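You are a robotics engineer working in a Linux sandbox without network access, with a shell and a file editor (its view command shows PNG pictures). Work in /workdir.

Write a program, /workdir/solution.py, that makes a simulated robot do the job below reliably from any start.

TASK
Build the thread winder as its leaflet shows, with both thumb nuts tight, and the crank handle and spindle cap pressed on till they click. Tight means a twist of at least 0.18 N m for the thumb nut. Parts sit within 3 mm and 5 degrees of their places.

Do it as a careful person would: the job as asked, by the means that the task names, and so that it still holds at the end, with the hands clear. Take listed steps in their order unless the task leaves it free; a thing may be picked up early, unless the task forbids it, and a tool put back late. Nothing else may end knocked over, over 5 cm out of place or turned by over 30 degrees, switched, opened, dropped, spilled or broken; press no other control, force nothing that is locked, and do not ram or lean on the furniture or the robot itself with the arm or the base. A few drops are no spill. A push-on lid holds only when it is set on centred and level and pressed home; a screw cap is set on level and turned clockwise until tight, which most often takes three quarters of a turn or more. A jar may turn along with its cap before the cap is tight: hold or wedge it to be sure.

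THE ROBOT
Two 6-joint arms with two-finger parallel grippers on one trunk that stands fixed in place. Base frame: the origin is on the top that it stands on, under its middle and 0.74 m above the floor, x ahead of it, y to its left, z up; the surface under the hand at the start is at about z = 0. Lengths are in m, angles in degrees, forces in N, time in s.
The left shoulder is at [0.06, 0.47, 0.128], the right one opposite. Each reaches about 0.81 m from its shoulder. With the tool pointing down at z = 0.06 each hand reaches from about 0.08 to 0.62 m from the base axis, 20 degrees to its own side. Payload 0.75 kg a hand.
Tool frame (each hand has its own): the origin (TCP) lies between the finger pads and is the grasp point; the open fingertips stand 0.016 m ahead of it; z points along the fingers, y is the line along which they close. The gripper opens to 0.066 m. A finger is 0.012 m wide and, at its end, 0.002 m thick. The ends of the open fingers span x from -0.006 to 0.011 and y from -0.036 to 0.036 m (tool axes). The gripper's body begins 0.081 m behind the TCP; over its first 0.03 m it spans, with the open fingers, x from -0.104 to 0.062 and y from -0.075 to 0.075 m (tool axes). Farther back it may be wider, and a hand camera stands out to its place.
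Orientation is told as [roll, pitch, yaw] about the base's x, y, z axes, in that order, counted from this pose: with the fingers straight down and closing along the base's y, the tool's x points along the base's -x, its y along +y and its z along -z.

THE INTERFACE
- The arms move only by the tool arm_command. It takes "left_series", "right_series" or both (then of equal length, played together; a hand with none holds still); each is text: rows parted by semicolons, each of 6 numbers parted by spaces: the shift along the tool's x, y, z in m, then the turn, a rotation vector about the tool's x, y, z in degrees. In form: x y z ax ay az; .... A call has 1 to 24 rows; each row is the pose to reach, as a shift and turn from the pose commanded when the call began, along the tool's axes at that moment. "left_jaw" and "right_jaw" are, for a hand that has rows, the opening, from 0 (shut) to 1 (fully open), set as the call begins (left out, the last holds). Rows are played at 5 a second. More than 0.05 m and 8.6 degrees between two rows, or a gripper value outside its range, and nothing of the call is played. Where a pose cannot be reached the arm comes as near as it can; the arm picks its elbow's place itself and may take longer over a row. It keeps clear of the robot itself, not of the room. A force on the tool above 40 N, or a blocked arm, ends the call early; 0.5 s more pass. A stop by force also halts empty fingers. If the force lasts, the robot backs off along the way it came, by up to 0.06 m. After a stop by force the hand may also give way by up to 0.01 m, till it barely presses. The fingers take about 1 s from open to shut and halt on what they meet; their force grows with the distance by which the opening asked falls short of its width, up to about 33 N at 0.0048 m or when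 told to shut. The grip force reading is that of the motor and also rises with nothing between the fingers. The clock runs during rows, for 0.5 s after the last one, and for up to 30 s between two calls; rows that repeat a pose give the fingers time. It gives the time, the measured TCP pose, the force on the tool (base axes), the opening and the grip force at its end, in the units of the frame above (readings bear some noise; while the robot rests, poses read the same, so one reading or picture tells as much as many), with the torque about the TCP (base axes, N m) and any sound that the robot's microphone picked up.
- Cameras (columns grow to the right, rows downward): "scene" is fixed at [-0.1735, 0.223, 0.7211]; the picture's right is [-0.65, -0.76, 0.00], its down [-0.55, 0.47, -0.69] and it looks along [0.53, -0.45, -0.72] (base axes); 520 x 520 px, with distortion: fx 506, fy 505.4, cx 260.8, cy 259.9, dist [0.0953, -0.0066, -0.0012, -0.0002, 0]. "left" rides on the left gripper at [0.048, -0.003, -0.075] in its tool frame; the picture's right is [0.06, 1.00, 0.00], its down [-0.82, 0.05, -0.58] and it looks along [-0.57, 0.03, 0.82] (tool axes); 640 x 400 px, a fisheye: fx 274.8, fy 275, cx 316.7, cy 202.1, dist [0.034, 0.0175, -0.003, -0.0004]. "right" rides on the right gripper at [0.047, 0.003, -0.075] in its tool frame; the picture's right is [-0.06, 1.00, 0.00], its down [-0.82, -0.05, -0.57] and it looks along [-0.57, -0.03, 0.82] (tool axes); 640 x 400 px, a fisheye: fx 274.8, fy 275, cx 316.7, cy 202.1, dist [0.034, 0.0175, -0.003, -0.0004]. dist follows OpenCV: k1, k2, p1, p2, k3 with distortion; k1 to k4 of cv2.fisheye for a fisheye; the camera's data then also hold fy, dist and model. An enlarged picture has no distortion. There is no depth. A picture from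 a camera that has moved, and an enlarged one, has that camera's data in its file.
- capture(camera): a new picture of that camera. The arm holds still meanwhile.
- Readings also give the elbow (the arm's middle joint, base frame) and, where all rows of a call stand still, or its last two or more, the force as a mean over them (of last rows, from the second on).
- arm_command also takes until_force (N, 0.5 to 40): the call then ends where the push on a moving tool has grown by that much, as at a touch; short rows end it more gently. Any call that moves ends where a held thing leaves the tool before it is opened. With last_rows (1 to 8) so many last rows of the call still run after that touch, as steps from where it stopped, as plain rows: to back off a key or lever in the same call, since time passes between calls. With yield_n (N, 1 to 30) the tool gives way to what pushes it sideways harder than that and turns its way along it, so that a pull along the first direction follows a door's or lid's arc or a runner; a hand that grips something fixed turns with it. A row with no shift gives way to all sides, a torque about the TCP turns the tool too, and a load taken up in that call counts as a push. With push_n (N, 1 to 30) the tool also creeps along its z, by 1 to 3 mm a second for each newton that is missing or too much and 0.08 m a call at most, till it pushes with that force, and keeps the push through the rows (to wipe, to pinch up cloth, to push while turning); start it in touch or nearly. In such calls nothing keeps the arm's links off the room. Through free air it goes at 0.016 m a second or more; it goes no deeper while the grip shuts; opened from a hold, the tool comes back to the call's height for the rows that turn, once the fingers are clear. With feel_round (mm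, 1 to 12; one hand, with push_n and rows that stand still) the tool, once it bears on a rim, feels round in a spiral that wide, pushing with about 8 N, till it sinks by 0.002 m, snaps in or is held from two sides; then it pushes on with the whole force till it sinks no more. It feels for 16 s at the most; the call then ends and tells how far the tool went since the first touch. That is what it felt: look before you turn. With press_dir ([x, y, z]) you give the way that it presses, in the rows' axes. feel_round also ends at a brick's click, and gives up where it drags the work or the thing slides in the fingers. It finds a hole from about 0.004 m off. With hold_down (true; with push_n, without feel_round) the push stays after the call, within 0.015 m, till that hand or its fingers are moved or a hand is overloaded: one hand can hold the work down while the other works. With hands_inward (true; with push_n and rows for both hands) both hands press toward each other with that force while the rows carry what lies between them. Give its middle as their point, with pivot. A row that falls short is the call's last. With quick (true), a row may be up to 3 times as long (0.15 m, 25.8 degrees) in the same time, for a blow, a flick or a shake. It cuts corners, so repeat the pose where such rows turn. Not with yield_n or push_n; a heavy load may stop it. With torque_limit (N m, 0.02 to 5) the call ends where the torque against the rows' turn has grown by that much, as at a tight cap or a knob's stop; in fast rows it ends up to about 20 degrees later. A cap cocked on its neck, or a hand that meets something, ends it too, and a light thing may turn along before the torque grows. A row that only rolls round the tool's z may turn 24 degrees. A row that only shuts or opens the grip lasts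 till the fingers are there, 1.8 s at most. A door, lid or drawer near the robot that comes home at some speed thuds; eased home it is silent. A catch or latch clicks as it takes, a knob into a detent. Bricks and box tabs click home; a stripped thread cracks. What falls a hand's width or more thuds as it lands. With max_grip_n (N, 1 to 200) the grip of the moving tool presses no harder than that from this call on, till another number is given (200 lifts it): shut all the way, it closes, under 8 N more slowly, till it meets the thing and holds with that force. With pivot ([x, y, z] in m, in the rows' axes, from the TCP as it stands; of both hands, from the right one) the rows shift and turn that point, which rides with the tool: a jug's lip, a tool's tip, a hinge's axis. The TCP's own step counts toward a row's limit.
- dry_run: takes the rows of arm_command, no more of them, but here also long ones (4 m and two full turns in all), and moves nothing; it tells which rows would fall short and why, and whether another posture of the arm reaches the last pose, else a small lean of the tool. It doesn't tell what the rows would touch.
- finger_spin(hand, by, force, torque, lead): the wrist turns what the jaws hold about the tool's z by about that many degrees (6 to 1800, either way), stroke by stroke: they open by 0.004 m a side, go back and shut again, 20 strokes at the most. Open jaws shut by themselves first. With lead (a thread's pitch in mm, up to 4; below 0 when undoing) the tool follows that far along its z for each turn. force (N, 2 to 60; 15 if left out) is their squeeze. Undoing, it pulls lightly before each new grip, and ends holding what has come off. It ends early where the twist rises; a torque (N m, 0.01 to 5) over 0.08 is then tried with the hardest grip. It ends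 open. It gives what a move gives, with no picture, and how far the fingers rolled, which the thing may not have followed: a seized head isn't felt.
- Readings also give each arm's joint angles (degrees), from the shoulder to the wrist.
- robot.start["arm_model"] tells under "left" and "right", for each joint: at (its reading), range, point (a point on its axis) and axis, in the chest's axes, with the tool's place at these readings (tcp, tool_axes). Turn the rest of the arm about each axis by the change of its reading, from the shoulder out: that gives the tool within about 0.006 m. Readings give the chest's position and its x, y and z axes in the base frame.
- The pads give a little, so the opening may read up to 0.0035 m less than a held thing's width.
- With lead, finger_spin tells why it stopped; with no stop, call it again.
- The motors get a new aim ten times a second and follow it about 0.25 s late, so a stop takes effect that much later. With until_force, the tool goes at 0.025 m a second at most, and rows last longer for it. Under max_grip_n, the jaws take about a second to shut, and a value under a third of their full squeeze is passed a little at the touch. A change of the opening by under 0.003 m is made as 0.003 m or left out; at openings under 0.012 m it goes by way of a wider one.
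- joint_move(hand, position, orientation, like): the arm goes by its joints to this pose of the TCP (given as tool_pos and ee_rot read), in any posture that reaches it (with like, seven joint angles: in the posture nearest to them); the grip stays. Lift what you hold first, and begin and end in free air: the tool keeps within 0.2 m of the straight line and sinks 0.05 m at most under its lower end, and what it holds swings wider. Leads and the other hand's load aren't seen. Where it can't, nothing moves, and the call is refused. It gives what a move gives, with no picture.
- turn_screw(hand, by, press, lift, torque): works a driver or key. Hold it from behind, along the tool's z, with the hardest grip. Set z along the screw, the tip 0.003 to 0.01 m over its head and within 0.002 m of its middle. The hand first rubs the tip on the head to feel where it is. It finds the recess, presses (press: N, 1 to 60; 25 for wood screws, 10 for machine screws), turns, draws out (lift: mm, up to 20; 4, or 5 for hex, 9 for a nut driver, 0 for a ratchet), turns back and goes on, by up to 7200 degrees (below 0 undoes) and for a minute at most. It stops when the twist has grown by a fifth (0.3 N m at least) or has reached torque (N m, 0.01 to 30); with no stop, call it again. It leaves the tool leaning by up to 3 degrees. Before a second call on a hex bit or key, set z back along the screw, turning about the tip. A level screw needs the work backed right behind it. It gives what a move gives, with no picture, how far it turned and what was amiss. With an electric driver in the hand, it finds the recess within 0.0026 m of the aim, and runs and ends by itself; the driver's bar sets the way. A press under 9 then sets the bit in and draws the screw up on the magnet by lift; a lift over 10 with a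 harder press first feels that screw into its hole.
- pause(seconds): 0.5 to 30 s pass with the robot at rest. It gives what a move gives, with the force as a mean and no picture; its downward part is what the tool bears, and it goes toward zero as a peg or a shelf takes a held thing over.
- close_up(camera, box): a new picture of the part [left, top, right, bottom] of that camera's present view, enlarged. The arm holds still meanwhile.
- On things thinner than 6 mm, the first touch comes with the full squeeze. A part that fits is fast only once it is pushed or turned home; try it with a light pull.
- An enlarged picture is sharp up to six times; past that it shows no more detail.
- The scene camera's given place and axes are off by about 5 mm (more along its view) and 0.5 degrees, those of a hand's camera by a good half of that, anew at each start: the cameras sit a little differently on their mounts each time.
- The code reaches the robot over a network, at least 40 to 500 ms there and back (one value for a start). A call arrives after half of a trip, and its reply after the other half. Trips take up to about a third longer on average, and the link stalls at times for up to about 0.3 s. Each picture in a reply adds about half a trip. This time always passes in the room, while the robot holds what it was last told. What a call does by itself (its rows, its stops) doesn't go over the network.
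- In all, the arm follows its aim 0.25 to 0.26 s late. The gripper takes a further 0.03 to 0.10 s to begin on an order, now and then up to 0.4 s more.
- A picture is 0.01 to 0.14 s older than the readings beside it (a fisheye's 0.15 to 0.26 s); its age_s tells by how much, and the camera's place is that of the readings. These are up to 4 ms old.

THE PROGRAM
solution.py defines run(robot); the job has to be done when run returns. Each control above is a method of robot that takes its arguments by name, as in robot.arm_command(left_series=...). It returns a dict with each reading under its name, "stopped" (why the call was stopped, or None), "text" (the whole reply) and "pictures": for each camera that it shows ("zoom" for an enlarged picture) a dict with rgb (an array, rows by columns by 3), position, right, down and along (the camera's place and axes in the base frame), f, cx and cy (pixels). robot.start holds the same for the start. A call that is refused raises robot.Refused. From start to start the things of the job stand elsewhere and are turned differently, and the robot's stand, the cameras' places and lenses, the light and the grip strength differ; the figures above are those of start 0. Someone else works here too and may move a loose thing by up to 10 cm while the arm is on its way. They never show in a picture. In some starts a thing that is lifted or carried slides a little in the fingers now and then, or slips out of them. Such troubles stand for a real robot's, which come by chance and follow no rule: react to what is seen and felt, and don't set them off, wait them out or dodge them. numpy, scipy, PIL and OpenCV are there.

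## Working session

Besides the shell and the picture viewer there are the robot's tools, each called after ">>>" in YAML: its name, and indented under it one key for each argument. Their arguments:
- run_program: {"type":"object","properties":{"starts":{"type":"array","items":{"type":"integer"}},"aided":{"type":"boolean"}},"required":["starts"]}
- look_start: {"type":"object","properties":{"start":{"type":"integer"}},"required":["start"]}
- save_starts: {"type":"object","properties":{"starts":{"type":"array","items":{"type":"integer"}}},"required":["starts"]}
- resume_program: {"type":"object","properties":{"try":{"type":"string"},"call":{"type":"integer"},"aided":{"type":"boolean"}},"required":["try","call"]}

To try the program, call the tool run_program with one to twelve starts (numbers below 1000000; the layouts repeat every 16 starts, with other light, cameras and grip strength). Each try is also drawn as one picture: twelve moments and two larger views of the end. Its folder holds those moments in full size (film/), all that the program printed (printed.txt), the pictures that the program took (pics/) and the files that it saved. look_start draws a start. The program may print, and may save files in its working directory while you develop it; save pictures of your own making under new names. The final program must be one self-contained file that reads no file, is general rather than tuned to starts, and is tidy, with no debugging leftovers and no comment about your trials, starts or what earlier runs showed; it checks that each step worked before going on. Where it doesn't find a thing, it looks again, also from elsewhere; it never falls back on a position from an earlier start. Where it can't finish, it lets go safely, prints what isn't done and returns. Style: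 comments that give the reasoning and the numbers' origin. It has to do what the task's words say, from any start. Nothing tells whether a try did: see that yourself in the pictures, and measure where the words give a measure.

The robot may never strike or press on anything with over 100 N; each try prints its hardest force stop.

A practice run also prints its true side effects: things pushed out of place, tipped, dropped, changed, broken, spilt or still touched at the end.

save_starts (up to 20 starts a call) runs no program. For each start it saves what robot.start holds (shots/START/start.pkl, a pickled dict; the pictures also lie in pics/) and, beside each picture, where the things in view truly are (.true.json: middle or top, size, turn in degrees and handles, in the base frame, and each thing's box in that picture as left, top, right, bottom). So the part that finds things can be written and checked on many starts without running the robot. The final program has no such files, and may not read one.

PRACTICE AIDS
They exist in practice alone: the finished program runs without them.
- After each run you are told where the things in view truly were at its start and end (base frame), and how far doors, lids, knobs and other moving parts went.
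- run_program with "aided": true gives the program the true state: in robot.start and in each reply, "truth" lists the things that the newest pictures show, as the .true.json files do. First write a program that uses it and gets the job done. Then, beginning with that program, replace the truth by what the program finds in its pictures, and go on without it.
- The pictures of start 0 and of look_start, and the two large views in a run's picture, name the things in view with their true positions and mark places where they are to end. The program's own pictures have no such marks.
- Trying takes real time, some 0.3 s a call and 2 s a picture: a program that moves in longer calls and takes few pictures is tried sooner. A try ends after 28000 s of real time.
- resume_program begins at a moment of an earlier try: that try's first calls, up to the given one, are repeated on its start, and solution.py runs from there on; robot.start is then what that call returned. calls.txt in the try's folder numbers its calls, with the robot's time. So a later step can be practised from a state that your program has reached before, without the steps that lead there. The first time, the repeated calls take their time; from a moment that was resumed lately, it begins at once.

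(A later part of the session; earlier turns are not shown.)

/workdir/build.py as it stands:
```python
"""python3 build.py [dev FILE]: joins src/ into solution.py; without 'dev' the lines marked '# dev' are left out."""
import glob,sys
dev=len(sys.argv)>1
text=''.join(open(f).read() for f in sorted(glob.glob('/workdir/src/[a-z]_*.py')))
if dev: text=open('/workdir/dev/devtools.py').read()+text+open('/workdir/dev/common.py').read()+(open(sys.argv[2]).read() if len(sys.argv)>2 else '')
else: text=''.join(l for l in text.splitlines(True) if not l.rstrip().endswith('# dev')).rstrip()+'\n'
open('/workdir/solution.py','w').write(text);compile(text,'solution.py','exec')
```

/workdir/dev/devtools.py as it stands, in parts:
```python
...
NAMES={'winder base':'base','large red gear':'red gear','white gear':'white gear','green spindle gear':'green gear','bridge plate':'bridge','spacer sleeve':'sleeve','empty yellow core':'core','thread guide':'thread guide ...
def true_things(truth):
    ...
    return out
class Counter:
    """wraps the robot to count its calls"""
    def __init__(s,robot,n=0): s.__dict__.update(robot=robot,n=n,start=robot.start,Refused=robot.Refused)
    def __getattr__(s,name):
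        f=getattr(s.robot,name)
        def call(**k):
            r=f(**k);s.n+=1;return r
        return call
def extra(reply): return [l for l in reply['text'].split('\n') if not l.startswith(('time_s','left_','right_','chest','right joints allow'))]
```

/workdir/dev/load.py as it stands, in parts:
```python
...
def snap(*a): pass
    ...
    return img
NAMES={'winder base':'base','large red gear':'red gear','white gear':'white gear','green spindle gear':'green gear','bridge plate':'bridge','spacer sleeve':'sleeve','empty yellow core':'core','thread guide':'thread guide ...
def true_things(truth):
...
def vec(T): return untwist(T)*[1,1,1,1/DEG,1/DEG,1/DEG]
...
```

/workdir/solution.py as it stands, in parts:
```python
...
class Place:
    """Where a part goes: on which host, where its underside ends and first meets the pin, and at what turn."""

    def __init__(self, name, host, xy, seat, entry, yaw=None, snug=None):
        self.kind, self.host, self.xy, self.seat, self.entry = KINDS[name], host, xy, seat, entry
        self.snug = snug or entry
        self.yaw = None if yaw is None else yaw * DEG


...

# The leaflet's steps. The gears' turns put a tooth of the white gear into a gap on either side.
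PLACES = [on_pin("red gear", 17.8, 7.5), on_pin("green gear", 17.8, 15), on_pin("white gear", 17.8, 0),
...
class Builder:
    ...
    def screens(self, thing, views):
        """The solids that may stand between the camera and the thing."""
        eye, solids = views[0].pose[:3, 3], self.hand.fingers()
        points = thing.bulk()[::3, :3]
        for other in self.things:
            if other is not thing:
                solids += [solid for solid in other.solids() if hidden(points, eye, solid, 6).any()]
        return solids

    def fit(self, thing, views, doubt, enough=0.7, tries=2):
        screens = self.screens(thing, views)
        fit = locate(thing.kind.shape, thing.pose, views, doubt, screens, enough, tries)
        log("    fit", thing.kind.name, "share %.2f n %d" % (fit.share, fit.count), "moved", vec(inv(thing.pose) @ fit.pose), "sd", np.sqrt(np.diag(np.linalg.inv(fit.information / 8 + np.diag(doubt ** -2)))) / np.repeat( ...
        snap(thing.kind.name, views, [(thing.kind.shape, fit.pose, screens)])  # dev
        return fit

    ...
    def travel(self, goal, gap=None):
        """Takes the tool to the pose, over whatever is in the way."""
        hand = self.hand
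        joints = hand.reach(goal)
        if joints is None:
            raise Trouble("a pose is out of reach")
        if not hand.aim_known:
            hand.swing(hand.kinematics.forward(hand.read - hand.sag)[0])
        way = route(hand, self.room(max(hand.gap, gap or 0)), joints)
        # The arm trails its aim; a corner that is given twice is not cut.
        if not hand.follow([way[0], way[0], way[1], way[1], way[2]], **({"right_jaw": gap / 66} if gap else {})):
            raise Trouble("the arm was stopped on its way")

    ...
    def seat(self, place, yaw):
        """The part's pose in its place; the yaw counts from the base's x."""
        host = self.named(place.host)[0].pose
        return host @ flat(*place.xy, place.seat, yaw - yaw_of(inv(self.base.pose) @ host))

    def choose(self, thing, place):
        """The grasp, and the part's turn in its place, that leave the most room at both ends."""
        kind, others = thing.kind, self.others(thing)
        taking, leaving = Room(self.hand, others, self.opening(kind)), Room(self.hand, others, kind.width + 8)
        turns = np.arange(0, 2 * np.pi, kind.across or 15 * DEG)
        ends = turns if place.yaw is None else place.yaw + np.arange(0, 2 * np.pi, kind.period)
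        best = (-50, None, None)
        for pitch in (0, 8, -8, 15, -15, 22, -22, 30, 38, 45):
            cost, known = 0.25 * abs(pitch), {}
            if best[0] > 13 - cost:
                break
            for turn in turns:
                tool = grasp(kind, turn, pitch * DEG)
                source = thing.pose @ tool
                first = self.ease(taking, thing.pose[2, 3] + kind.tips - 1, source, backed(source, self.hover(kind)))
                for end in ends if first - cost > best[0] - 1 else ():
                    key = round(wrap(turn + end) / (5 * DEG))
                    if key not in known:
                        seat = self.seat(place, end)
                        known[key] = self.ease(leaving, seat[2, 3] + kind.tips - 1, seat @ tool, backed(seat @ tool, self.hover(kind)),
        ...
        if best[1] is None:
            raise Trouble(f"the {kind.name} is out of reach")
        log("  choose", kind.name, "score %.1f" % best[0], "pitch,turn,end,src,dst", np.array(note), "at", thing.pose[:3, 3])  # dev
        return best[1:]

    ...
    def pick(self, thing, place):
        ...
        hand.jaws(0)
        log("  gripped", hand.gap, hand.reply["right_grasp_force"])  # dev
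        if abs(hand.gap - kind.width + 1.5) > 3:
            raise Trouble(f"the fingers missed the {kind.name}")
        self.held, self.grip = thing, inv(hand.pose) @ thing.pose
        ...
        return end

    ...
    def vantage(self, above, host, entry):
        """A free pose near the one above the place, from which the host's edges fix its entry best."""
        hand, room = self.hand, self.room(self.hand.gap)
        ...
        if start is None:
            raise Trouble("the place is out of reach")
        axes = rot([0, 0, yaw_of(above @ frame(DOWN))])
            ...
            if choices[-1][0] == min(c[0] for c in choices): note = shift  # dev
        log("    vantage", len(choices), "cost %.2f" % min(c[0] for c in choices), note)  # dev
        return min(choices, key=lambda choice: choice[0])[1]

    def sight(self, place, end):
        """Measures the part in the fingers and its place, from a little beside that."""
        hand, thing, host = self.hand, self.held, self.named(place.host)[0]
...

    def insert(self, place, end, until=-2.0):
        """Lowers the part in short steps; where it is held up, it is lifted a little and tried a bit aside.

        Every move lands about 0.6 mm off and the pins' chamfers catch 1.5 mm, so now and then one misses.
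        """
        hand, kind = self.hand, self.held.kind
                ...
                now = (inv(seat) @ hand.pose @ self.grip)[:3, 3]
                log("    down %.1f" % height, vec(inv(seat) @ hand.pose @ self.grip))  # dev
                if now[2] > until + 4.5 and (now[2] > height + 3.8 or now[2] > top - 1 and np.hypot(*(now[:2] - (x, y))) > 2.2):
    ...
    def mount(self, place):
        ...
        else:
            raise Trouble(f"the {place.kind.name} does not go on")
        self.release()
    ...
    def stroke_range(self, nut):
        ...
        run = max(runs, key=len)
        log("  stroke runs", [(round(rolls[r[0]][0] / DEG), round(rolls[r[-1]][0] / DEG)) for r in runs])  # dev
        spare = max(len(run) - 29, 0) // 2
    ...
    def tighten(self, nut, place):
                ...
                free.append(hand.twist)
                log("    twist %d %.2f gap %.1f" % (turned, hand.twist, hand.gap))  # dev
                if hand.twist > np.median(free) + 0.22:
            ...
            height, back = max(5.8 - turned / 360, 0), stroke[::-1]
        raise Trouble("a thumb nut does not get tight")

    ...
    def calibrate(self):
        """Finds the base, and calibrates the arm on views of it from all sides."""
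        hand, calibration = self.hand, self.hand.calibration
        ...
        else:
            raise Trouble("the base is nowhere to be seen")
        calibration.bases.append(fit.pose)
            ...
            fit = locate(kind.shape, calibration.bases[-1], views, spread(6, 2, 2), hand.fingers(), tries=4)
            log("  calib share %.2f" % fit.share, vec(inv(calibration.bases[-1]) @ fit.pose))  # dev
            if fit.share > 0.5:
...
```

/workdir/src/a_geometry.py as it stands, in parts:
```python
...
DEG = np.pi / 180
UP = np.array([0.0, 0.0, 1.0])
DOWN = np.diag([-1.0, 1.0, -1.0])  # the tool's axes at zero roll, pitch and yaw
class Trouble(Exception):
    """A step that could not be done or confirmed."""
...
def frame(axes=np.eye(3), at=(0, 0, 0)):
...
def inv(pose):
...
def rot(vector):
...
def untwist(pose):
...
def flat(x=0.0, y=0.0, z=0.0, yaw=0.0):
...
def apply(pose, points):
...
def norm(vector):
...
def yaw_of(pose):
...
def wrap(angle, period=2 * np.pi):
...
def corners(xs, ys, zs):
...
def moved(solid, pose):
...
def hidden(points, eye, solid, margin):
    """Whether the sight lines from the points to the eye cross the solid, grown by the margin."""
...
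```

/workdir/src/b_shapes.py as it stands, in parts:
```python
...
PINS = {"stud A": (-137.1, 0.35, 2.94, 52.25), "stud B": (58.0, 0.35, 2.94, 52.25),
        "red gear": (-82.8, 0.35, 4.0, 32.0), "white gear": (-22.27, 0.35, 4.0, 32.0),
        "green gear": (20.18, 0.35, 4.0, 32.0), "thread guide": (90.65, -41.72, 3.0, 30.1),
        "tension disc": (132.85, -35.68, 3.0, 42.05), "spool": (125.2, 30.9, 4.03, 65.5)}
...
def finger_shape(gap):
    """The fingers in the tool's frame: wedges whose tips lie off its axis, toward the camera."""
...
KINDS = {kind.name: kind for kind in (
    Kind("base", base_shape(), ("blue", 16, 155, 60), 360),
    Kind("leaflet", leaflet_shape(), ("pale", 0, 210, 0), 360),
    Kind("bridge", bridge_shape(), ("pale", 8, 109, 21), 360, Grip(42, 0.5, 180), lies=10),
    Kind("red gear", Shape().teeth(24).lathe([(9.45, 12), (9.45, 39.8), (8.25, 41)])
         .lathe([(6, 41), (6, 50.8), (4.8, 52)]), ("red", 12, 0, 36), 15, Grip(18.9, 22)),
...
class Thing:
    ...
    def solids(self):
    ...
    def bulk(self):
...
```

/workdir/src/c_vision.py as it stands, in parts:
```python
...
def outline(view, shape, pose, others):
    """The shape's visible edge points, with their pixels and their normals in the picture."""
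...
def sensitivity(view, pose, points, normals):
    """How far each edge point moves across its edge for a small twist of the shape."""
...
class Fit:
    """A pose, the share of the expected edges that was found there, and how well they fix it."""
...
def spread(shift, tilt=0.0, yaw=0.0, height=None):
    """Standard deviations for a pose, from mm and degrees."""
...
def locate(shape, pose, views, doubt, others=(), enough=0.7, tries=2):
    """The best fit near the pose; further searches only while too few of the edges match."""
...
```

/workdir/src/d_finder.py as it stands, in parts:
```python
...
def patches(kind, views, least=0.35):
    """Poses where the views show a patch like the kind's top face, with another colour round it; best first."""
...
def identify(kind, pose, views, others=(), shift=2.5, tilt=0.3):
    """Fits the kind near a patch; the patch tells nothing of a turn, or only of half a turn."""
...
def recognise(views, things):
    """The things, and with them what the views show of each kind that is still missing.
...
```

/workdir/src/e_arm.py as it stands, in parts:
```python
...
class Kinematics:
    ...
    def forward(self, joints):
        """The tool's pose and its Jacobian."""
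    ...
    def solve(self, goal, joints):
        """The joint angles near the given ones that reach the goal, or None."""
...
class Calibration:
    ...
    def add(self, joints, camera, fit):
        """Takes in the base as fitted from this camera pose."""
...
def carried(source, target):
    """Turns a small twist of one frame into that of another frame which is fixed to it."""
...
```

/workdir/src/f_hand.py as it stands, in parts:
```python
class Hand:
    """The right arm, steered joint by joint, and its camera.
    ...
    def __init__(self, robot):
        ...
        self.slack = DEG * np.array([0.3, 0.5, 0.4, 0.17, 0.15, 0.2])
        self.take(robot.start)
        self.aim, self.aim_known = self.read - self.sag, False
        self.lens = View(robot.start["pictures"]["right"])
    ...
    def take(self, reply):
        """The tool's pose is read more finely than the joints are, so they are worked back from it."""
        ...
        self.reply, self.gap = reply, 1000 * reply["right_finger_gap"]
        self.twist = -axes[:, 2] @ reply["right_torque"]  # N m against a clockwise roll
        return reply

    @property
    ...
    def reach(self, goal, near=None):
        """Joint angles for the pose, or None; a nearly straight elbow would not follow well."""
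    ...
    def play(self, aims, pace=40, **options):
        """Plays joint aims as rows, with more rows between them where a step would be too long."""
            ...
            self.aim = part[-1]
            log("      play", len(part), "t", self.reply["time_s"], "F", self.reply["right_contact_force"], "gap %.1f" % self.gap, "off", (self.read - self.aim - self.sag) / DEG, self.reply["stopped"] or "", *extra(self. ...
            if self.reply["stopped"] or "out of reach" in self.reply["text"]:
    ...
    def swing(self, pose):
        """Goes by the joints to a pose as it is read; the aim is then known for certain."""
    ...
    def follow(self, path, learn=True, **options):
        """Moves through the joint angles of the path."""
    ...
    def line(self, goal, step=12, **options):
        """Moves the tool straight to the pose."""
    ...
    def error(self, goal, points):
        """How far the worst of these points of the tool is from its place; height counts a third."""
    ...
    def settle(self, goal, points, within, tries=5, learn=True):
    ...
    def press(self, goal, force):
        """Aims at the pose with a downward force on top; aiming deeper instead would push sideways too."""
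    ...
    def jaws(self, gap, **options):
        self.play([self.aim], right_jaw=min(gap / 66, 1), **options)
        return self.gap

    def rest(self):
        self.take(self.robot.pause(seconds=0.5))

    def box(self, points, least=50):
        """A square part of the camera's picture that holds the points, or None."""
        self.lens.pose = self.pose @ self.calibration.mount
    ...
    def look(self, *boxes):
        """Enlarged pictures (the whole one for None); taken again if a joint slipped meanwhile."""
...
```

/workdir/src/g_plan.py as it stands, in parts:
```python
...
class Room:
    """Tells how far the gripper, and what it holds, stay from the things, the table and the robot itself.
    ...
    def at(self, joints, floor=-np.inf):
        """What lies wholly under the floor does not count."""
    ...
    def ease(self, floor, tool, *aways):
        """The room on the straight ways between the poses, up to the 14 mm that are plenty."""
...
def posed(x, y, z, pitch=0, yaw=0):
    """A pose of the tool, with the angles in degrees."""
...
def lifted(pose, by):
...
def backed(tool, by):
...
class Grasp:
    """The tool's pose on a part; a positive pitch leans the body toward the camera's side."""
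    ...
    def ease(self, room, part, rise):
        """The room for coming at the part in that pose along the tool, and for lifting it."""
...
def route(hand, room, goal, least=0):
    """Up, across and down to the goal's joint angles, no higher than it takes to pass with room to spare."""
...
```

View /tmp/a.png

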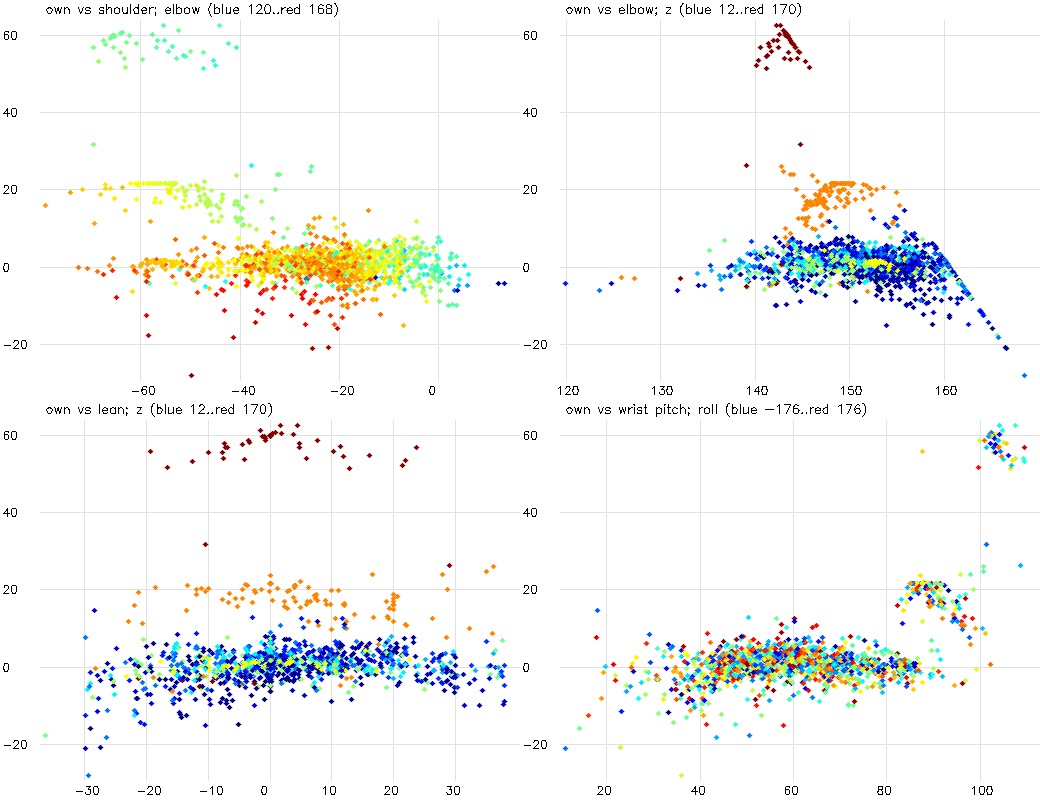

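```bash
cd /workdir; python3 - <<'E'
s=open('src/f_hand.py').read()
s=s.replace('''        self.take(robot.start)
''','''        self.clicks = 0
        self.take(robot.start)
''')
s=s.replace('''        self.twist = -axes[:, 2] @ reply["right_torque"]  # N m against a clockwise roll
''','''        self.twist = -axes[:, 2] @ reply["right_torque"]  # N m against a clockwise roll
        self.clicks += "snap" in str(reply.get("heard"))
''')
s=s.replace('''    def rest(self):''','''    def roll(self, poses, gap):
        """Sets the fingers and gives them 0.6 s, then rolls through the poses; the wrist stays wound up."""
        path = [self.joints]
        for pose in poses:
            path.append(self.kinematics.solve(pose, path[-1]))
        way = np.sign(path[-1][5] - path[0][5]) * np.eye(6)[5]
        aims = [joints - self.calibration.offsets - self.sag + way * self.slack for joints in path[1:]]
        if gap is None:
            return self.play(aims)
        return self.play([self.aim] * 3 + aims, right_jaw=gap / 66)

    def rest(self):''')
s=s.replace('''    def box(self, points, least=50):
        """A square part of the camera's picture that holds the points, or None."""''','''    def box(self, points, least=50):
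        """A square part of the camera's picture that holds the points."""''')
open('src/f_hand.py','w').write(s)
E
cat > src/h_build.py <<'E'
# ---------------------------------------------------------------- the job

class Place:
    """Where a part goes: on which host, where its underside ends and first meets the pin, and at what turn."""

    def __init__(self, name, host, xy, seat, entry, yaw=None, snug=None):
        self.kind, self.host, self.xy, self.seat, self.entry = KINDS[name], host, xy, seat, entry
        self.snug = snug or entry
        self.yaw = None if yaw is None else yaw * DEG
        self.thing = None  # the part, once it sits here


def on_pin(name, seat, yaw=None, pin=None):
    x, y, _, tip = PINS[pin or name]
    return Place(name, "base", (x, y), seat, tip, yaw)


def leaflet_steps():
    """The gears' turns put a tooth of the white gear into a gap on either side."""
    return [on_pin("red gear", 17.8, 7.5), on_pin("green gear", 17.8, 15), on_pin("white gear", 17.8, 0),
            on_pin("sleeve", 16, pin="stud A"), on_pin("sleeve", 16, pin="stud B"),
            Place("bridge", "base", (-39.55, 0.35), 33.1, 116.8, 0, snug=58.8),
            on_pin("thumb nut", 40.6, pin="stud A"), on_pin("thumb nut", 40.6, pin="stud B"),
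            Place("core", "green gear", (0, 0), 26, 99), Place("crank", "red gear", (0, 0), 41, 52, 0),
            Place("cap", "green gear", (0, 0), 88, 99),
            on_pin("tension disc", 16), on_pin("tension disc", 25), on_pin("thread guide", 16, 0), on_pin("spool", 16)]


NUDGES = [(0, 0, 0), (0, 0, 0), (1, 0, 1), (-1, 0, -1), (0, 1, 1), (0, -1, -1)]
THREAD = 5.6  # a nut slides down to this height over its seat; the pitch is 1 mm
FINGERS, WIDE = [190, 90, 450, 350], [140, 0, 500, 360]  # parts of the picture: the fingers, and all that is sharp
# From this height the open fingers leave a strip of table free that is 210 wide; the strips cover the arm's reach.
LOOKOUTS = [(270, -220, 270, 15), (330, -220, 250, -10), (270, -20, 250, 10), (270, -420, 270, 15), (280, -560, 270, 10)]
# Turned and shifted, so that the fingers and the tall parts hide other places.
MORE_LOOKOUTS = [(280, -520, 260, 10, -50), (300, -360, 260, 10, 50), (300, -140, 260, 10, -50), (250, -60, 250, 0, 50)]


class Builder:
    def __init__(self, robot):
        self.hand, self.things = Hand(robot), []
        self.held = None  # the thing in the fingers; with it go its grasp, its pose in the tool and its home
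        self.grasp = self.hold = self.home = None

    def named(self, name):
        return [thing for thing in self.things if thing.kind.name == name]

    @property
    def base(self):
        return self.named("base")[0]

    def others(self, thing=None):
        return [other for other in self.things if other is not thing and other is not self.held]

    def seat(self, place, yaw):
        """The part's pose in its place; the yaw counts from the base's x."""
        host = self.named(place.host)[0].pose
        return host @ flat(*place.xy, place.seat, yaw - yaw_of(inv(self.base.pose) @ host))

    # ---- looking

    def screens(self, thing, views):
        """The solids that may stand between the camera and the thing."""
        points = thing.bulk()[::3, :3]
        return [solid for other in self.things if other is not thing for solid in other.solids()
                if any(hidden(points, view.pose[:3, 3], solid, 6).any() for view in views)]

    def fit(self, thing, views, doubt, least=0.45):
        """The thing's pose; if it is not about where it should be, it is sought four times as far."""
        screens = self.screens(thing, views)
        for wider in (1, 4):
            fit = locate(thing.kind.shape, thing.pose, views, doubt * wider, screens, tries=1 + wider)
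            log("    fit", thing.kind.name, wider, "share %.2f n %d" % (fit.share, fit.count), "moved", vec(inv(thing.pose) @ fit.pose), "sd", np.sqrt(np.diag(np.linalg.inv(fit.information / 8 + np.diag(doubt ** -2)))) / np.repeat([1, DEG], 3))  # dev
            snap(thing.kind.name, views, [(thing.kind.shape, fit.pose, screens)])  # dev
            if fit.share > least:
                return fit.pose
        raise Trouble(f"the {thing.kind.name} is not where it should be")

    def shift_base(self, pose):
        change = pose @ inv(self.base.pose)
        for thing in self.things:
            if thing.fitted:
                thing.pose = change @ thing.pose

    def find_base(self, views, shift, tilt):
        kind = KINDS["base"]
        fits = [identify(kind, pose, views, (), shift, tilt) for _, pose in patches(kind, views, 0.25)[:2]]
        log("  base", np.array([f.share for f in fits]))  # dev
        return max(fits, key=lambda fit: fit.share, default=Fit(None))

    def calibrate(self):
        """Finds the base, and calibrates the arm on views of it from all sides."""
        hand, calibration = self.hand, self.hand.calibration
        for lookout in LOOKOUTS + MORE_LOOKOUTS:
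            hand.swing(posed(*lookout))
            if lookout is LOOKOUTS[0]:
                view = hand.look(FINGERS)[0]
                view.pose, view.fingers = calibration.mount, []
                fit = locate(finger_shape(hand.gap), np.eye(4), [view], spread(2.5, 1, 1), tries=3)
                log("  fingers", fit.share, vec(fit.pose))  # dev
                calibration.mount = calibration.finger_mount = inv(fit.pose) @ calibration.mount
            views = hand.look(None)
            fit = self.find_base(views, 8, 3)
            if fit.share > 0.55:
                break
        else:
            raise Trouble("the base is nowhere to be seen")
        calibration.bases.append(fit.pose)
        calibration.add(hand.read, views[0].pose, fit)
        x, y = calibration.bases[-1][:2, 3]
        for lookout in ((x - 20, y, 150), (x, y + 50, 150, 0, -90), (x, y - 50, 150, 0, 90), (x, y + 60, 150, 20, -60),
                        (x + 20, y - 200, 270, 15)):
            hand.swing(posed(*lookout))
            views = hand.look(None)
            fit = locate(KINDS["base"].shape, calibration.bases[-1], views, spread(6, 2, 2), tries=4)
            log("  calib share %.2f" % fit.share, vec(inv(calibration.bases[-1]) @ fit.pose))  # dev
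            if fit.share > 0.5:
                calibration.add(hand.read, views[0].pose, fit)
        self.things = [Thing(KINDS["base"], calibration.bases[-1], True)]
        log("  offsets", calibration.offsets / DEG, "mount", vec(inv(calibration.finger_mount) @ calibration.mount))  # dev

    def survey(self, thorough=False):
        """Finds the base and all loose things anew; what is missing is sought from further lookouts."""
        hand, views = self.hand, []
        for lookouts in [LOOKOUTS + MORE_LOOKOUTS] if thorough else [LOOKOUTS, MORE_LOOKOUTS]:
            for lookout in lookouts:
                self.travel(posed(*lookout), 66, 150 * (hand.pose[2, 3] < 200))
                views += hand.look(WIDE)
            try:
                self.shift_base(self.fit(self.base, views, spread(2, 0.1, 1, 1)))
            except Trouble:
                fit = self.find_base(views, 2.5, 0.3)
                if fit.share > 0.35:
                    self.shift_base(fit.pose)
            self.things = recognise(views, [thing for thing in self.things if thing.fitted or not thing.kind.count])
            missing = [kind.name for kind in KINDS.values() if len(self.named(kind.name)) < kind.count]
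            log("  survey: missing", missing, [(t.kind.name, *t.pose[:2, 3].round().tolist()) for t in self.things if not t.fitted])  # dev
            if not missing:
                break

    # ---- moving

    def load(self):
        return [moved(solid, self.hold) for solid in self.held.kind.shape.solids] if self.held else []

    def check_hold(self):
        if self.held and self.hand.gap < self.grasp.grip.width - 5:
            lost, self.held = self.held, None
            self.things.remove(lost)
            raise Trouble(f"the {lost.kind.name} slipped out of the fingers")

    def travel(self, goal, gap=None, rise=0):
        """Takes the tool to the pose, over whatever is in the way."""
        hand = self.hand
        joints = hand.reach(goal)
        if joints is None:
            raise Trouble("a pose is out of reach")
        if not hand.aim_known:
            hand.swing(hand.kinematics.forward(hand.read - hand.sag)[0])
        way = route(hand, Room(hand, self.others(), max(hand.gap, gap or 0), self.load()), joints, rise)
        # The arm trails its aim; a corner that is given twice is not cut.
        arrived = hand.follow([way[0], way[0], way[1], way[1], way[2]], **({"right_jaw": gap / 66} if gap else {}))
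        self.check_hold()
        if not arrived:
            raise Trouble("the arm was stopped on its way")

    # ---- taking a part

    def choose(self, thing, place):
        """The grasp, and the part's turn in its place, that leave the most room at both ends."""
        kind, others = thing.kind, self.others(thing)
        best = (-50, None, None)
        for rank, grip in enumerate(kind.grips):
            taking, leaving = Room(self.hand, others, grip.opening), Room(self.hand, others, grip.width + 8)
            turns = np.arange(0, 2 * np.pi, grip.across)
            ends = turns if place.yaw is None else place.yaw + np.arange(0, 2 * np.pi, kind.period)
            for pitch in (0, 8, -8, 15, -15, 22, -22, 30, -30, 38, -38, 45):
                cost, known = 0.25 * abs(pitch) + 3 * rank, {}
                if best[0] > 13 - cost:
                    break
                for turn in turns:
                    grasp = Grasp(kind, grip, turn, pitch * DEG)
                    first = grasp.ease(taking, thing.pose, 0)
                    for end in ends if first - cost > best[0] - 1 else ():
                        key = round(wrap(turn + end) / (5 * DEG))
                        if key not in known:
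                            known[key] = grasp.ease(leaving, self.seat(place, end), place.entry - place.seat + 14)
                        score = min(first, known[key]) + 0.05 * (first + known[key] - 28) - cost
                        if score > best[0]:
                            best = (score, grasp, end)
                            note = (rank, pitch, turn / DEG, end / DEG, first, known[key])  # dev
        if best[1] is None:
            raise Trouble(f"the {kind.name} is out of reach")
        log("  choose", kind.name, "score %.1f" % best[0], "grip,pitch,turn,end,src,dst", np.array(note), "at", thing.pose[:3, 3])  # dev
        self.note = note  # dev
        return best[1:]

    def approach(self, thing, place):
        """Hovers over the part and measures it; if it lies otherwise than was thought, the grasp is chosen anew."""
        hand, kind = self.hand, thing.kind
        for _ in range(3):
            grasp, end = self.choose(thing, place)
            planned = thing.pose @ grasp.tool
            self.travel(backed(planned, grasp.hover), grasp.grip.opening)
            views = hand.look(hand.box(thing.bulk()[:, :3], 70))
            before = thing.pose
            if 0 < kind.period < 2 * np.pi:  # from afar, teeth and the guide's eye may have been misread
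                thing.pose = identify(kind, thing.pose, views, self.screens(thing, views), 3, 0.5).pose
            pose = self.fit(thing, views, spread(3, 0.5, 3 * bool(kind.period), 2), 0.5)
            turn = yaw_of(inv(before) @ pose)
            thing.pose = pose @ flat(yaw=(wrap(turn, kind.period) if kind.period else 0) - turn)
            change = untwist(inv(planned) @ thing.pose @ grasp.tool)
            if norm(change[:3]) < 7 and norm(change[3:]) < 8 * DEG:
                break
        return grasp, end

    def pick(self, thing, place):
        hand, kind = self.hand, thing.kind
        grasp, end = self.approach(thing, place)
        goal = thing.pose @ grasp.tool
        hand.line(backed(goal, grasp.hover))
        if hand.settle(goal, [(0, 0, 10)], 0.9) > 2.5:
            raise Trouble(f"the fingers do not get at the {kind.name}")
        hand.jaws(0)
        log("  gripped", hand.gap, hand.reply["right_grasp_force"])  # dev
        if abs(hand.gap - grasp.grip.width + 1.2) > 3:  # the pads give by 1.2
            raise Trouble(f"the fingers missed the {kind.name}")
        self.held, self.grasp, self.hold, self.home = thing, grasp, inv(hand.pose) @ thing.pose, thing.pose
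        self.hold[1, 3] -= apply(self.hold, (grasp.grip.x, 0, 0))[1]  # the fingers have centred it
        if kind.name == "bridge" and thing.pose[2, 3] > 5 and not self.named("rest"):
            self.things.append(Thing(KINDS["rest"], thing.pose))
        away = hand.reach(lifted(hand.pose, 20), hand.joints)
        hand.line(backed(hand.pose, 25) if away is None else lifted(hand.pose, 20))
        self.check_hold()
        return end

    # ---- setting it in its place

    def vantage(self, above, host, entry):
        """A free pose near the one above the place, from which the host's edges fix its entry best."""
        hand, room = self.hand, Room(self.hand, self.others(), self.hand.gap, self.load())
        start, choices = hand.reach(above), [(9.0, above)]
        if start is None:
            raise Trouble("the place is out of reach")
        axes = rot([0, 0, yaw_of(above @ frame(DOWN))])
        own = finger_shape(hand.gap).solids + self.load()
        around = [solid for thing in self.others(host) if thing.fitted for solid in thing.solids()]
        lever, least = carried(host.pose, entry), min(10, room.at(start) - 1)
        note = None  # dev
        for shift in corners((0, 14, 28, 45), (0, -25, 25), (0, 22, 50)):
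            pose = frame(at=axes @ shift) @ above
            joints = hand.reach(pose, start)
            if joints is None or min(room.at(step) for step in np.linspace(joints, start, 3, False)) < least:
                continue
            hand.lens.pose = pose @ hand.calibration.mount
            points, _, normals = outline(hand.lens, host.kind.shape, host.pose, [moved(solid, pose) for solid in own] + around)
            moves = sensitivity(hand.lens, host.pose, points, normals)
            doubt = lever @ np.linalg.inv(moves.T @ moves / 12 + np.diag(spread(2, 0.5, 1, 1.5) ** -2)) @ lever.T
            # The readings drift by about 0.4 mm over 100 mm of the way back.
            choices.append((np.sqrt(doubt[0, 0] + doubt[1, 1]) + 0.004 * norm(shift), pose))
            if choices[-1][0] == min(c[0] for c in choices): note = shift  # dev
        log("    vantage", len(choices), "cost %.2f" % min(c[0] for c in choices), note)  # dev
        return min(choices, key=lambda choice: choice[0])[1]

    def measure_hold(self, views):
        hand, thing = self.hand, self.held
        thing.pose = hand.pose @ self.hold
        thing.pose = self.fit(thing, views, spread(1, 1.5, 3 * bool(thing.kind.period), 0.8), 0.4)
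        self.hold = inv(hand.pose) @ thing.pose

    def sight(self, place, end):
        """Measures the part in the fingers and its place, from a little beside that."""
        hand, thing, host = self.hand, self.held, self.named(place.host)[0]
        entry = lifted(self.seat(place, end), place.entry - place.seat)
        self.travel(self.vantage(lifted(entry, 14) @ inv(self.hold), host, entry))
        thing.pose = hand.pose @ self.hold
        views = hand.look(None, hand.box(np.r_[thing.bulk()[:, :3], [entry[:3, 3]]]))
        self.check_hold()
        self.measure_hold(views[1:])
        self.shift_base(self.fit(self.base, views, spread(2, 0.3, 0.7, 1.5)))
        if host is not self.base:
            host.pose = self.fit(host, views, spread(0.3, 0.7, 2, 0.2), 0.3)

    def insert(self, place, end):
        """Lowers the part in short steps; where it is held up, it is lifted a little and tried a bit aside.

        Every move lands about 0.6 mm off and the pins' chamfers catch 1.5 mm, so now and then one misses.
        """
        hand, name = self.hand, place.kind.name
        seat, until = self.seat(place, end), THREAD * (name == "thumb nut") - 2
        points = apply(self.hold, [(-100, 0, 0), (100, 0, 0)] if name == "bridge" else [(0, 0, 0)])
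        turn = {"bridge": 0.4, "white gear": 3}.get(name, 0) * DEG
        top = height = place.snug - place.seat
        hand.line(lifted(seat, place.entry - place.seat + 12) @ inv(self.hold))
        for x, y, yaw in NUDGES:
            def goal(level):
                return seat @ flat(x, y, level, yaw * turn) @ inv(self.hold)

            free, height = height >= top - 1, height + 3
            hand.settle(goal(height), points, 0.55, 5 if free else 0, free)
            while True:
                height = max(height - 4.5, until)
                hand.line(goal(height), learn=False)
                self.check_hold()
                now = (inv(seat) @ hand.pose @ self.hold)[:3, 3]
                log("    down %.1f" % height, vec(inv(seat) @ hand.pose @ self.hold))  # dev
                aside = now[2] > top - 1 and np.hypot(*(now[:2] - (x, y))) > 2.2
                if now[2] > until + 4.5 and (now[2] > height + 3.8 or aside):
                    break
                if height == until:
                    return True
            height = now[2]
        hand.line(goal(place.entry - place.seat + 12))
        return False

    def release(self):
        hand, thing = self.hand, self.held
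        thing.pose, self.held = hand.pose @ self.hold, None
        hand.jaws(self.grasp.grip.width + 10)
        hand.line(backed(hand.pose, self.grasp.hover))

    def height_in_place(self, thing, place, end):
        """Looks at the part from where the hand is; tells how far above its seat it is."""
        views = self.hand.look(None, self.hand.box(thing.bulk()[:, :3], 70))
        self.shift_base(self.fit(self.base, views, spread(2, 0.3, 0.7, 1.5)))
        thing.pose = self.seat(place, end)
        yaw = 10 if thing.kind.name == "thumb nut" else 3 * bool(thing.kind.period)
        thing.pose = self.fit(thing, views[1:], spread(0.5, 1, yaw, 3), 0.4)
        return (inv(self.seat(place, end)) @ thing.pose)[2, 3]

    def set(self, place):
        """Fetches a part and lets it down into its place."""
        loose = [thing for thing in self.named(place.kind.name) if not thing.fitted]
        if not loose:
            raise Trouble(f"no {place.kind.name} is to be seen")
        thing = min(loose, key=lambda other: other.pose[0, 3])
        end = self.pick(thing, place)
        for _ in range(3):
            self.sight(place, end)
            if self.insert(place, end):
                break
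        else:
            raise Trouble(f"the {place.kind.name} does not go on")
        self.release()
        place.thing, place.end, thing.fitted = thing, end, True
        log("  placed", thing.kind.name, "height %.1f" % self.height_in_place(thing, place, end))  # dev

    # ---- fastening

    def stroke(self, nut):
        """The tool's poses on the nut, in clockwise steps of 6 degrees, through the longest free stroke."""
        hand, grip = self.hand, nut.kind.grips[0]
        room, rolls = Room(hand, self.others(nut), grip.width + 8), []
        for yaw in np.arange(0, 360, 6) * DEG:
            tool = flat(*nut.pose[:3, 3] - 0.5 * UP) @ Grasp(nut.kind, grip, yaw, 0).tool
            joints = hand.reach(tool)
            if joints is not None and room.at(joints, nut.pose[2, 3] + 4) > 3:
                rolls.append((joints[5], tool))
        rolls.sort(key=lambda roll: roll[0])
        runs = np.split(np.arange(len(rolls)), np.flatnonzero(np.diff([roll for roll, _ in rolls]) > 9 * DEG) + 1)
        run = max(runs, key=len)
        log("  stroke runs", [(round(rolls[r[0]][0] / DEG), round(rolls[r[-1]][0] / DEG)) for r in runs if len(r)])  # dev
        if len(run) < 4:
            raise Trouble("there is no room to turn a thumb nut")
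        return [rolls[i][1] for i in run[max(len(run) - 20, 0) // 2:][:20]]

    def tighten(self, place):
        """Turns the nut stroke by stroke, at the end in single steps, until its twist has risen enough.

        Seated, it stiffens by 0.066 N m a step. When the last five readings lie 0.15 over the wrist's
        friction on average, the last one is near 0.28 N m; the fingers would slip from 0.38 on.
        """
        hand, nut, wide = self.hand, place.thing, place.kind.grips[0].width + 8
        height = min((inv(self.seat(place, 0)) @ nut.pose)[2, 3], THREAD + 0.5)
        nut.pose = self.seat(place, 0)
        stroke, twists, turned = self.stroke(nut), [], 0
        self.travel(lifted(stroke[0], 30), wide)
        hand.settle(lifted(stroke[0], THREAD), [(0, 0, 10)], 0.8)
        while turned < 8 * 360:
            level = max(THREAD - turned / 360, 0)
            poses = [lifted(tool, level - 0.3) for tool in stroke[1:]]
            steps = [poses] if turned + 6 * len(poses) < 5.3 * 360 else [[pose] for pose in poses]
            for step in steps:
                if not hand.roll(step, 0 if step is steps[0] else None) or abs(hand.gap - wide + 9) > 3:
                    raise Trouble("the fingers lost a thumb nut")
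                turned += 6 * len(step)
                twists.append(hand.twist)
                log("    twist %d %.2f gap %.1f" % (turned, hand.twist, hand.gap), vec(inv(step[-1]) @ hand.pose))  # dev
                if len(twists) > 9 and np.mean(twists[-5:]) > np.median(twists) + 0.15:
                    hand.jaws(wide)
                    hand.line(lifted(hand.pose, 45))
                    log("  tight", "height %.1f" % self.height_in_place(nut, place, 0))  # dev
                    return
            hand.roll([lifted(tool, level) for tool in stroke[-2::-1]], wide)
            if hand.error(lifted(stroke[0], level), [(0, 0, 10)]) > 1.5:
                hand.settle(lifted(stroke[0], level), [(0, 0, 10)], 1, 2)
        raise Trouble("a thumb nut does not get tight")

    def press_home(self, place):
        """Presses on the part's top with the shut fingertips, harder and harder, until it clicks."""
        hand, thing, room = self.hand, place.thing, Room(self.hand, self.others(), 0)
        top = flat(*apply(self.seat(place, place.end), (0, 0, 15.2)))
        tools = [top @ posed(0, 0, 0, 0, yaw) @ flat(-5.5, 0, -16) for yaw in range(0, 360, 15)]
        tool = max(tools, key=lambda tool: room.ease(top[2, 3] + 2, tool, lifted(tool, 20)))
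        self.travel(lifted(tool, 15), 0.01)
        hand.settle(lifted(tool, 3), [(5.5, 0, 16)], 0.8)
        clicks = hand.clicks
        for force in (0, 6, 10, 14, 18, 22):
            going = hand.press(tool, force)
            log("    press", force, vec(inv(tool) @ hand.pose), hand.reply["right_contact_force"], extra(hand.reply))  # dev
            if hand.clicks > clicks or not going:
                break
        hand.press(tool, 0)
        hand.line(lifted(tool, 45), right_jaw=0.6)
        log("  pressed", "height %.1f" % self.height_in_place(thing, place, place.end))  # dev
        if hand.clicks == clicks:
            raise Trouble(f"the {place.kind.name} does not click")

    # ---- the whole job

    def put_back(self):
        """Sets what the fingers hold down where it came from."""
        goal = self.home @ inv(self.hold)
        self.travel(lifted(goal, 20))
        self.hand.settle(lifted(goal, 5), [(0, 0, 10)], 1.5, 2)
        self.hand.line(lifted(goal, -0.5), learn=False)
        self.release()

    def recover(self):
        """Gets the hand empty and clear, and takes stock."""
        hand = self.hand
        if self.held:
            self.put_back()
        elif hand.pose[2, 3] < 150:
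            hand.jaws(min(hand.gap + 10, 66))
            hand.line(backed(hand.pose, 45))
        self.survey(True)

    def mount(self, place):
        for attempt in range(4):
            try:
                if attempt:
                    self.recover()
                if not place.thing:
                    clicks = self.hand.clicks
                    self.set(place)
                if place.kind.name == "thumb nut":
                    self.tighten(place)
                if place.kind.name in ("crank", "cap") and self.hand.clicks == clicks:
                    self.press_home(place)
                return
            except Trouble as trouble:
                print(f"{place.kind.name}: {trouble}")
                log("  TROUBLE", place.kind.name, trouble, "call", self.hand.robot.n)  # dev
        raise Trouble(f"the {place.kind.name} could not be mounted")
E
cat > /tmp/t.py <<'E'
exec(open('/workdir/dev/load.py').read())
def log(*a): pass
L=pickle.load(open('/workdir/dev/layouts%s.pkl'%sys.argv[1],'rb'))
class R: pass
for n,d in L.items():
    r=R();r.start=d['start'];b=Builder(r);b.hand.calibration.__dict__.update(d['cal']);t0=time.process_time()
    b.things=[Thing(KINDS[k],T,k=='base') for k,T in d['things']]+[Thing(KINDS['leaflet'],d['leaflet'])];line=''
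    for p in leaflet_steps():
        t=min((t for t in b.named(p.kind.name) if not t.fitted),key=lambda t:t.pose[0,3])
        try: g,end=b.choose(t,p);N=b.note
        except Trouble: line+=' %s X'%p.kind.name;N=None;end=0
        if N and (min(N[4:])<8 or abs(N[1])>15 or N[0]): line+=' %s(g%d p%d %.0f/%.0f)'%(p.kind.name.split()[-1] if 'gear' not in p.kind.name else p.kind.name[:3],N[0],N[1],N[4],N[5])
        if p.kind.name=='bridge': b.things.append(Thing(KINDS['rest'],t.pose))
        t.pose=b.seat(p,end);t.fitted=True
        if p.kind.name=='thumb nut': line+=' S%d'%(6*len(b.stroke(t))-6)
    print(n%16,'%.0fs'%(time.process_time()-t0),line)
E
export OMP_NUM_THREADS=1 OPENBLAS_NUM_THREADS=1; (python3 /tmp/t.py 48 > /tmp/o1 & python3 /tmp/t.py 56 > /tmp/o2; wait); cat /tmp/o1 /tmp/o2
```

```text
0 20s  gre(g0 p22 14/14) sleeve(g0 p0 11/8) sleeve(g0 p8 14/7) S114 S42 crank(g1 p0 12/14)
1 20s  sleeve(g0 p0 14/8) sleeve(g0 p8 14/7) S114 S48 crank(g1 p8 14/14) cap(g0 p0 8/8)
2 20s  sleeve(g0 p0 14/7) sleeve(g0 p15 7/7) S114 S48 crank(g1 p-8 14/14)
3 23s  gre(g0 p30 14/14) sleeve(g0 p-8 13/7) sleeve(g0 p15 9/7) S114 S48 crank(g1 p0 14/14) disc(g0 p0 7/14)
4 16s  gre(g0 p30 14/14) sleeve(g0 p0 14/8) sleeve(g0 p8 14/7) S114 S48 crank(g1 p0 14/14) cap(g0 p0 8/8)
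5 21s  sleeve(g0 p0 14/8) sleeve(g0 p8 7/7) S114 S42 crank(g1 p-15 14/14) guide(g0 p8 13/6)
6 22s  sleeve(g0 p0 13/8) sleeve(g0 p8 14/7) S114 S54 crank(g1 p-8 14/14)
7 22s  gre(g0 p30 14/14) sleeve(g0 p0 14/7) sleeve(g0 p8 14/7) S114 S54 crank(g1 p0 14/14)
8 22s  gre(g0 p30 14/14) sleeve(g0 p0 14/7) sleeve(g0 p8 13/7) S114 S54 crank(g1 p-8 14/14) cap(g0 p0 6/8)
9 16s  sleeve(g0 p0 13/8) sleeve(g0 p8 14/7) S114 S48 crank(g1 p0 14/14)
10 26s  red(g0 p-22 14/14) gre(g0 p30 14/14) sleeve(g0 p-15 13/7) sleeve(g0 p15 10/7) S114 S48 crank(g1 p0 14/14) guide(g0 p-8 13/8)
11 28s  gre(g0 p30 14/14) sleeve(g0 p0 14/8) sleeve(g0 p15 14/8) S114 S48 crank(g1 p0 14/14) cap(g0 p0 8/8)
12 20s  gre(g0 p22 12/14) sleeve(g0 p0 13/8) sleeve(g0 p15 14/7) S114 S54 crank(g1 p0 14/14) cap(g0 p0 8/8)
13 26s  gre(g0 p30 14/14) sleeve(g0 p-8 13/7) sleeve(g0 p8 14/7) S114 S48 crank(g1 p-8 14/14) cap(g0 p0 8/8) guide(g0 p-15 10/7)
14 31s  gre(g0 p22 13/14) sleeve(g0 p0 13/8) sleeve(g0 p8 11/7) S114 S42 crank(g1 p-15 10/14) disc(g0 p-22 13/12)
15 25s  sleeve(g0 p0 14/8) sleeve(g0 p15 9/8) S114 S36 crank(g1 p-8 14/14) guide(g0 p8 7/8)
```

```bash
cd /workdir; cat > src/i_run.py <<'E'


def run(robot):
    builder, places, done = Builder(robot), leaflet_steps(), 0
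    try:
        robot.joint_move(hand="left", position=[0.2, 0.4, 0.28], orientation=[0, 0, 0])
        builder.calibrate()
        builder.survey()
        for place in places:
            builder.mount(place)
            done += 1
    except (Trouble, robot.Refused) as trouble:
        print(f"Stopped: {trouble}. Not done: {', '.join(place.kind.name for place in places[done:])}.")
    try:
        if builder.held:
            builder.put_back()
        builder.travel(posed(*LOOKOUTS[0]), 66, 150)
    except (Trouble, robot.Refused) as trouble:
        print(f"The hand may not be clear: {trouble}.")
E
python3 - <<'E'
s=open('/workdir/dev/devtools.py').read()
i=s.index('class Counter');j=s.index('def extra')
s=s[:i]+'''class Counter:
    """wraps the robot to count its calls and to log true moves"""
    def __init__(s,robot,n=0): s.__dict__.update(robot=robot,n=n,start=robot.start,Refused=robot.Refused,last={},busy=None,truth=None)
    def __getattr__(s,name):
        f=getattr(s.robot,name)
        def call(**k):
            r=f(**k);s.n+=1
            if r.get('truth'):
                s.truth=r['truth'];groups={}
                for t in r['truth']: groups.setdefault(NAMES.get(t['name'],t['name']),[]).append(np.array(t['centre'])*1000)
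                for k_,cs in groups.items():
                    old=s.last.setdefault(k_,cs)
                    for c in cs:
                        d=[norm(c-o) for o in old];i=int(np.argmin(d))
                        if len(old)<len(cs) and d[i]>3: old.append(c);continue
                        if d[i]>(1.5 if k_=='base' else 4) and k_!=s.busy: log('  TRUE MOVE',k_,old[i],'->',c,'call',s.n)
                        if d[i]>1.5 and (len(old)==len(cs) or d[i]<20): old[i]=c
            return r
        return call
'''+s[j:].replace("'right joints allow'","'right joints allow','truth','stops so far'")
open('/workdir/dev/devtools.py','w').write(s)
E
cat > dev/common.py <<'E'

def save(b,robot,places,k):
    st=dict(things=[(t.kind.name,t.pose,t.fitted) for t in b.things],hand={k:v for k,v in b.hand.__dict__.items() if k in('sag','slack','aim','aim_known','clicks')},cal={k:v for k,v in b.hand.calibration.__dict__.items() if k!='kinematics'},start=b.start0,n=robot.n,k=k,
        places=[(b.things.index(p.thing),p.end) if p.thing in b.things else None for p in places])
    st['start']=dict(st['start'],pictures={'right':dict(st['start']['pictures']['right'],rgb=np.zeros((400,640,1),np.uint8))})
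    pickle.dump(st,open('state%s.pkl'%k,'wb'))
    log('=== step',k,places[k].kind.name if k<15 else 'end','call',robot.n,'t',b.hand.reply['time_s'],'cpu %.0f'%time.process_time())
def fresh(robot):
    robot=Counter(robot);b=Builder(robot);b.start0=robot.start
    robot.joint_move(hand='left',position=[0.2,0.4,0.28],orientation=[0,0,0])
    b.calibrate();b.survey()
    return robot,b,leaflet_steps(),0
def resumed(robot,path):
    st=pickle.load(open(path,'rb'));now=robot.start;robot=Counter(robot,st['n']);robot.start=st['start'];b=Builder(robot);b.start0=st['start']
    b.hand.take(now);b.hand.__dict__.update(st['hand']);b.hand.calibration.__dict__.update(st['cal'])
    b.things=[Thing(KINDS[n],T,f) for n,T,f in st['things']];places=leaflet_steps()
    for p,x in zip(places,st['places']):
        if x: p.thing,p.end=b.things[x[0]],x[1]
    return robot,b,places,st['k']
def judge(truth,places):
    if not truth: return 'no truth'
    T=true_things(truth);B=[p for k,p in T if k=='base'][0];out=[]
    for p in places:
        xy=p.xy if p.host=='base' else PINS[p.host][:2]
        z=p.seat+(0 if p.host=='base' else 17.8);c=[inv(B@flat(*xy,z))@q for k,q in T if k==p.kind.name]
        if not c: out.append(p.kind.name+' unseen');continue
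        e=min(c,key=lambda e:norm(e[:3,3]));yaw=0 if p.yaw is None or 'gear' in p.kind.name else wrap(yaw_of(e)-p.yaw,p.kind.period)/DEG
        if norm(e[:3,3])>1.5 or abs(yaw)>2.5: out.append('%s %s yaw %.0f'%(p.kind.name,e[:3,3].round(1),yaw))
    return '; '.join(out) or 'all within 1.5 mm'
def dev_run(robot,resume=None,steps=range(15)):
    import traceback
    robot,b,places,k0=resumed(robot,resume) if resume else fresh(robot)
    try:
        for k in [k for k in steps if k>=k0]:
            save(b,robot,places,k);robot.busy=places[k].kind.name
            b.mount(places[k])
        save(b,robot,places,15)
    except Exception: log(traceback.format_exc());print('failed',traceback.format_exc()[-150:])
    try:
        b.travel(posed(*LOOKOUTS[0]),66,150);b.hand.look(None)
        res=judge(robot.truth,[places[k] for k in steps]);log('JUDGE',res);print(res)
    except Exception: log(traceback.format_exc())
E
cat > dev/r1.py <<'E'
def run(robot): dev_run(robot)
E
python3 - <<'E'
s=open('/workdir/src/h_build.py').read()
s=s.replace("        self.thing = None  # the part, once it sits here","        self.thing = self.end = None  # the part, once it sits here, and its turn")
open('/workdir/src/h_build.py','w').write(s)
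E
python3 build.py dev dev/r1.py
```

```text
(no output)
```

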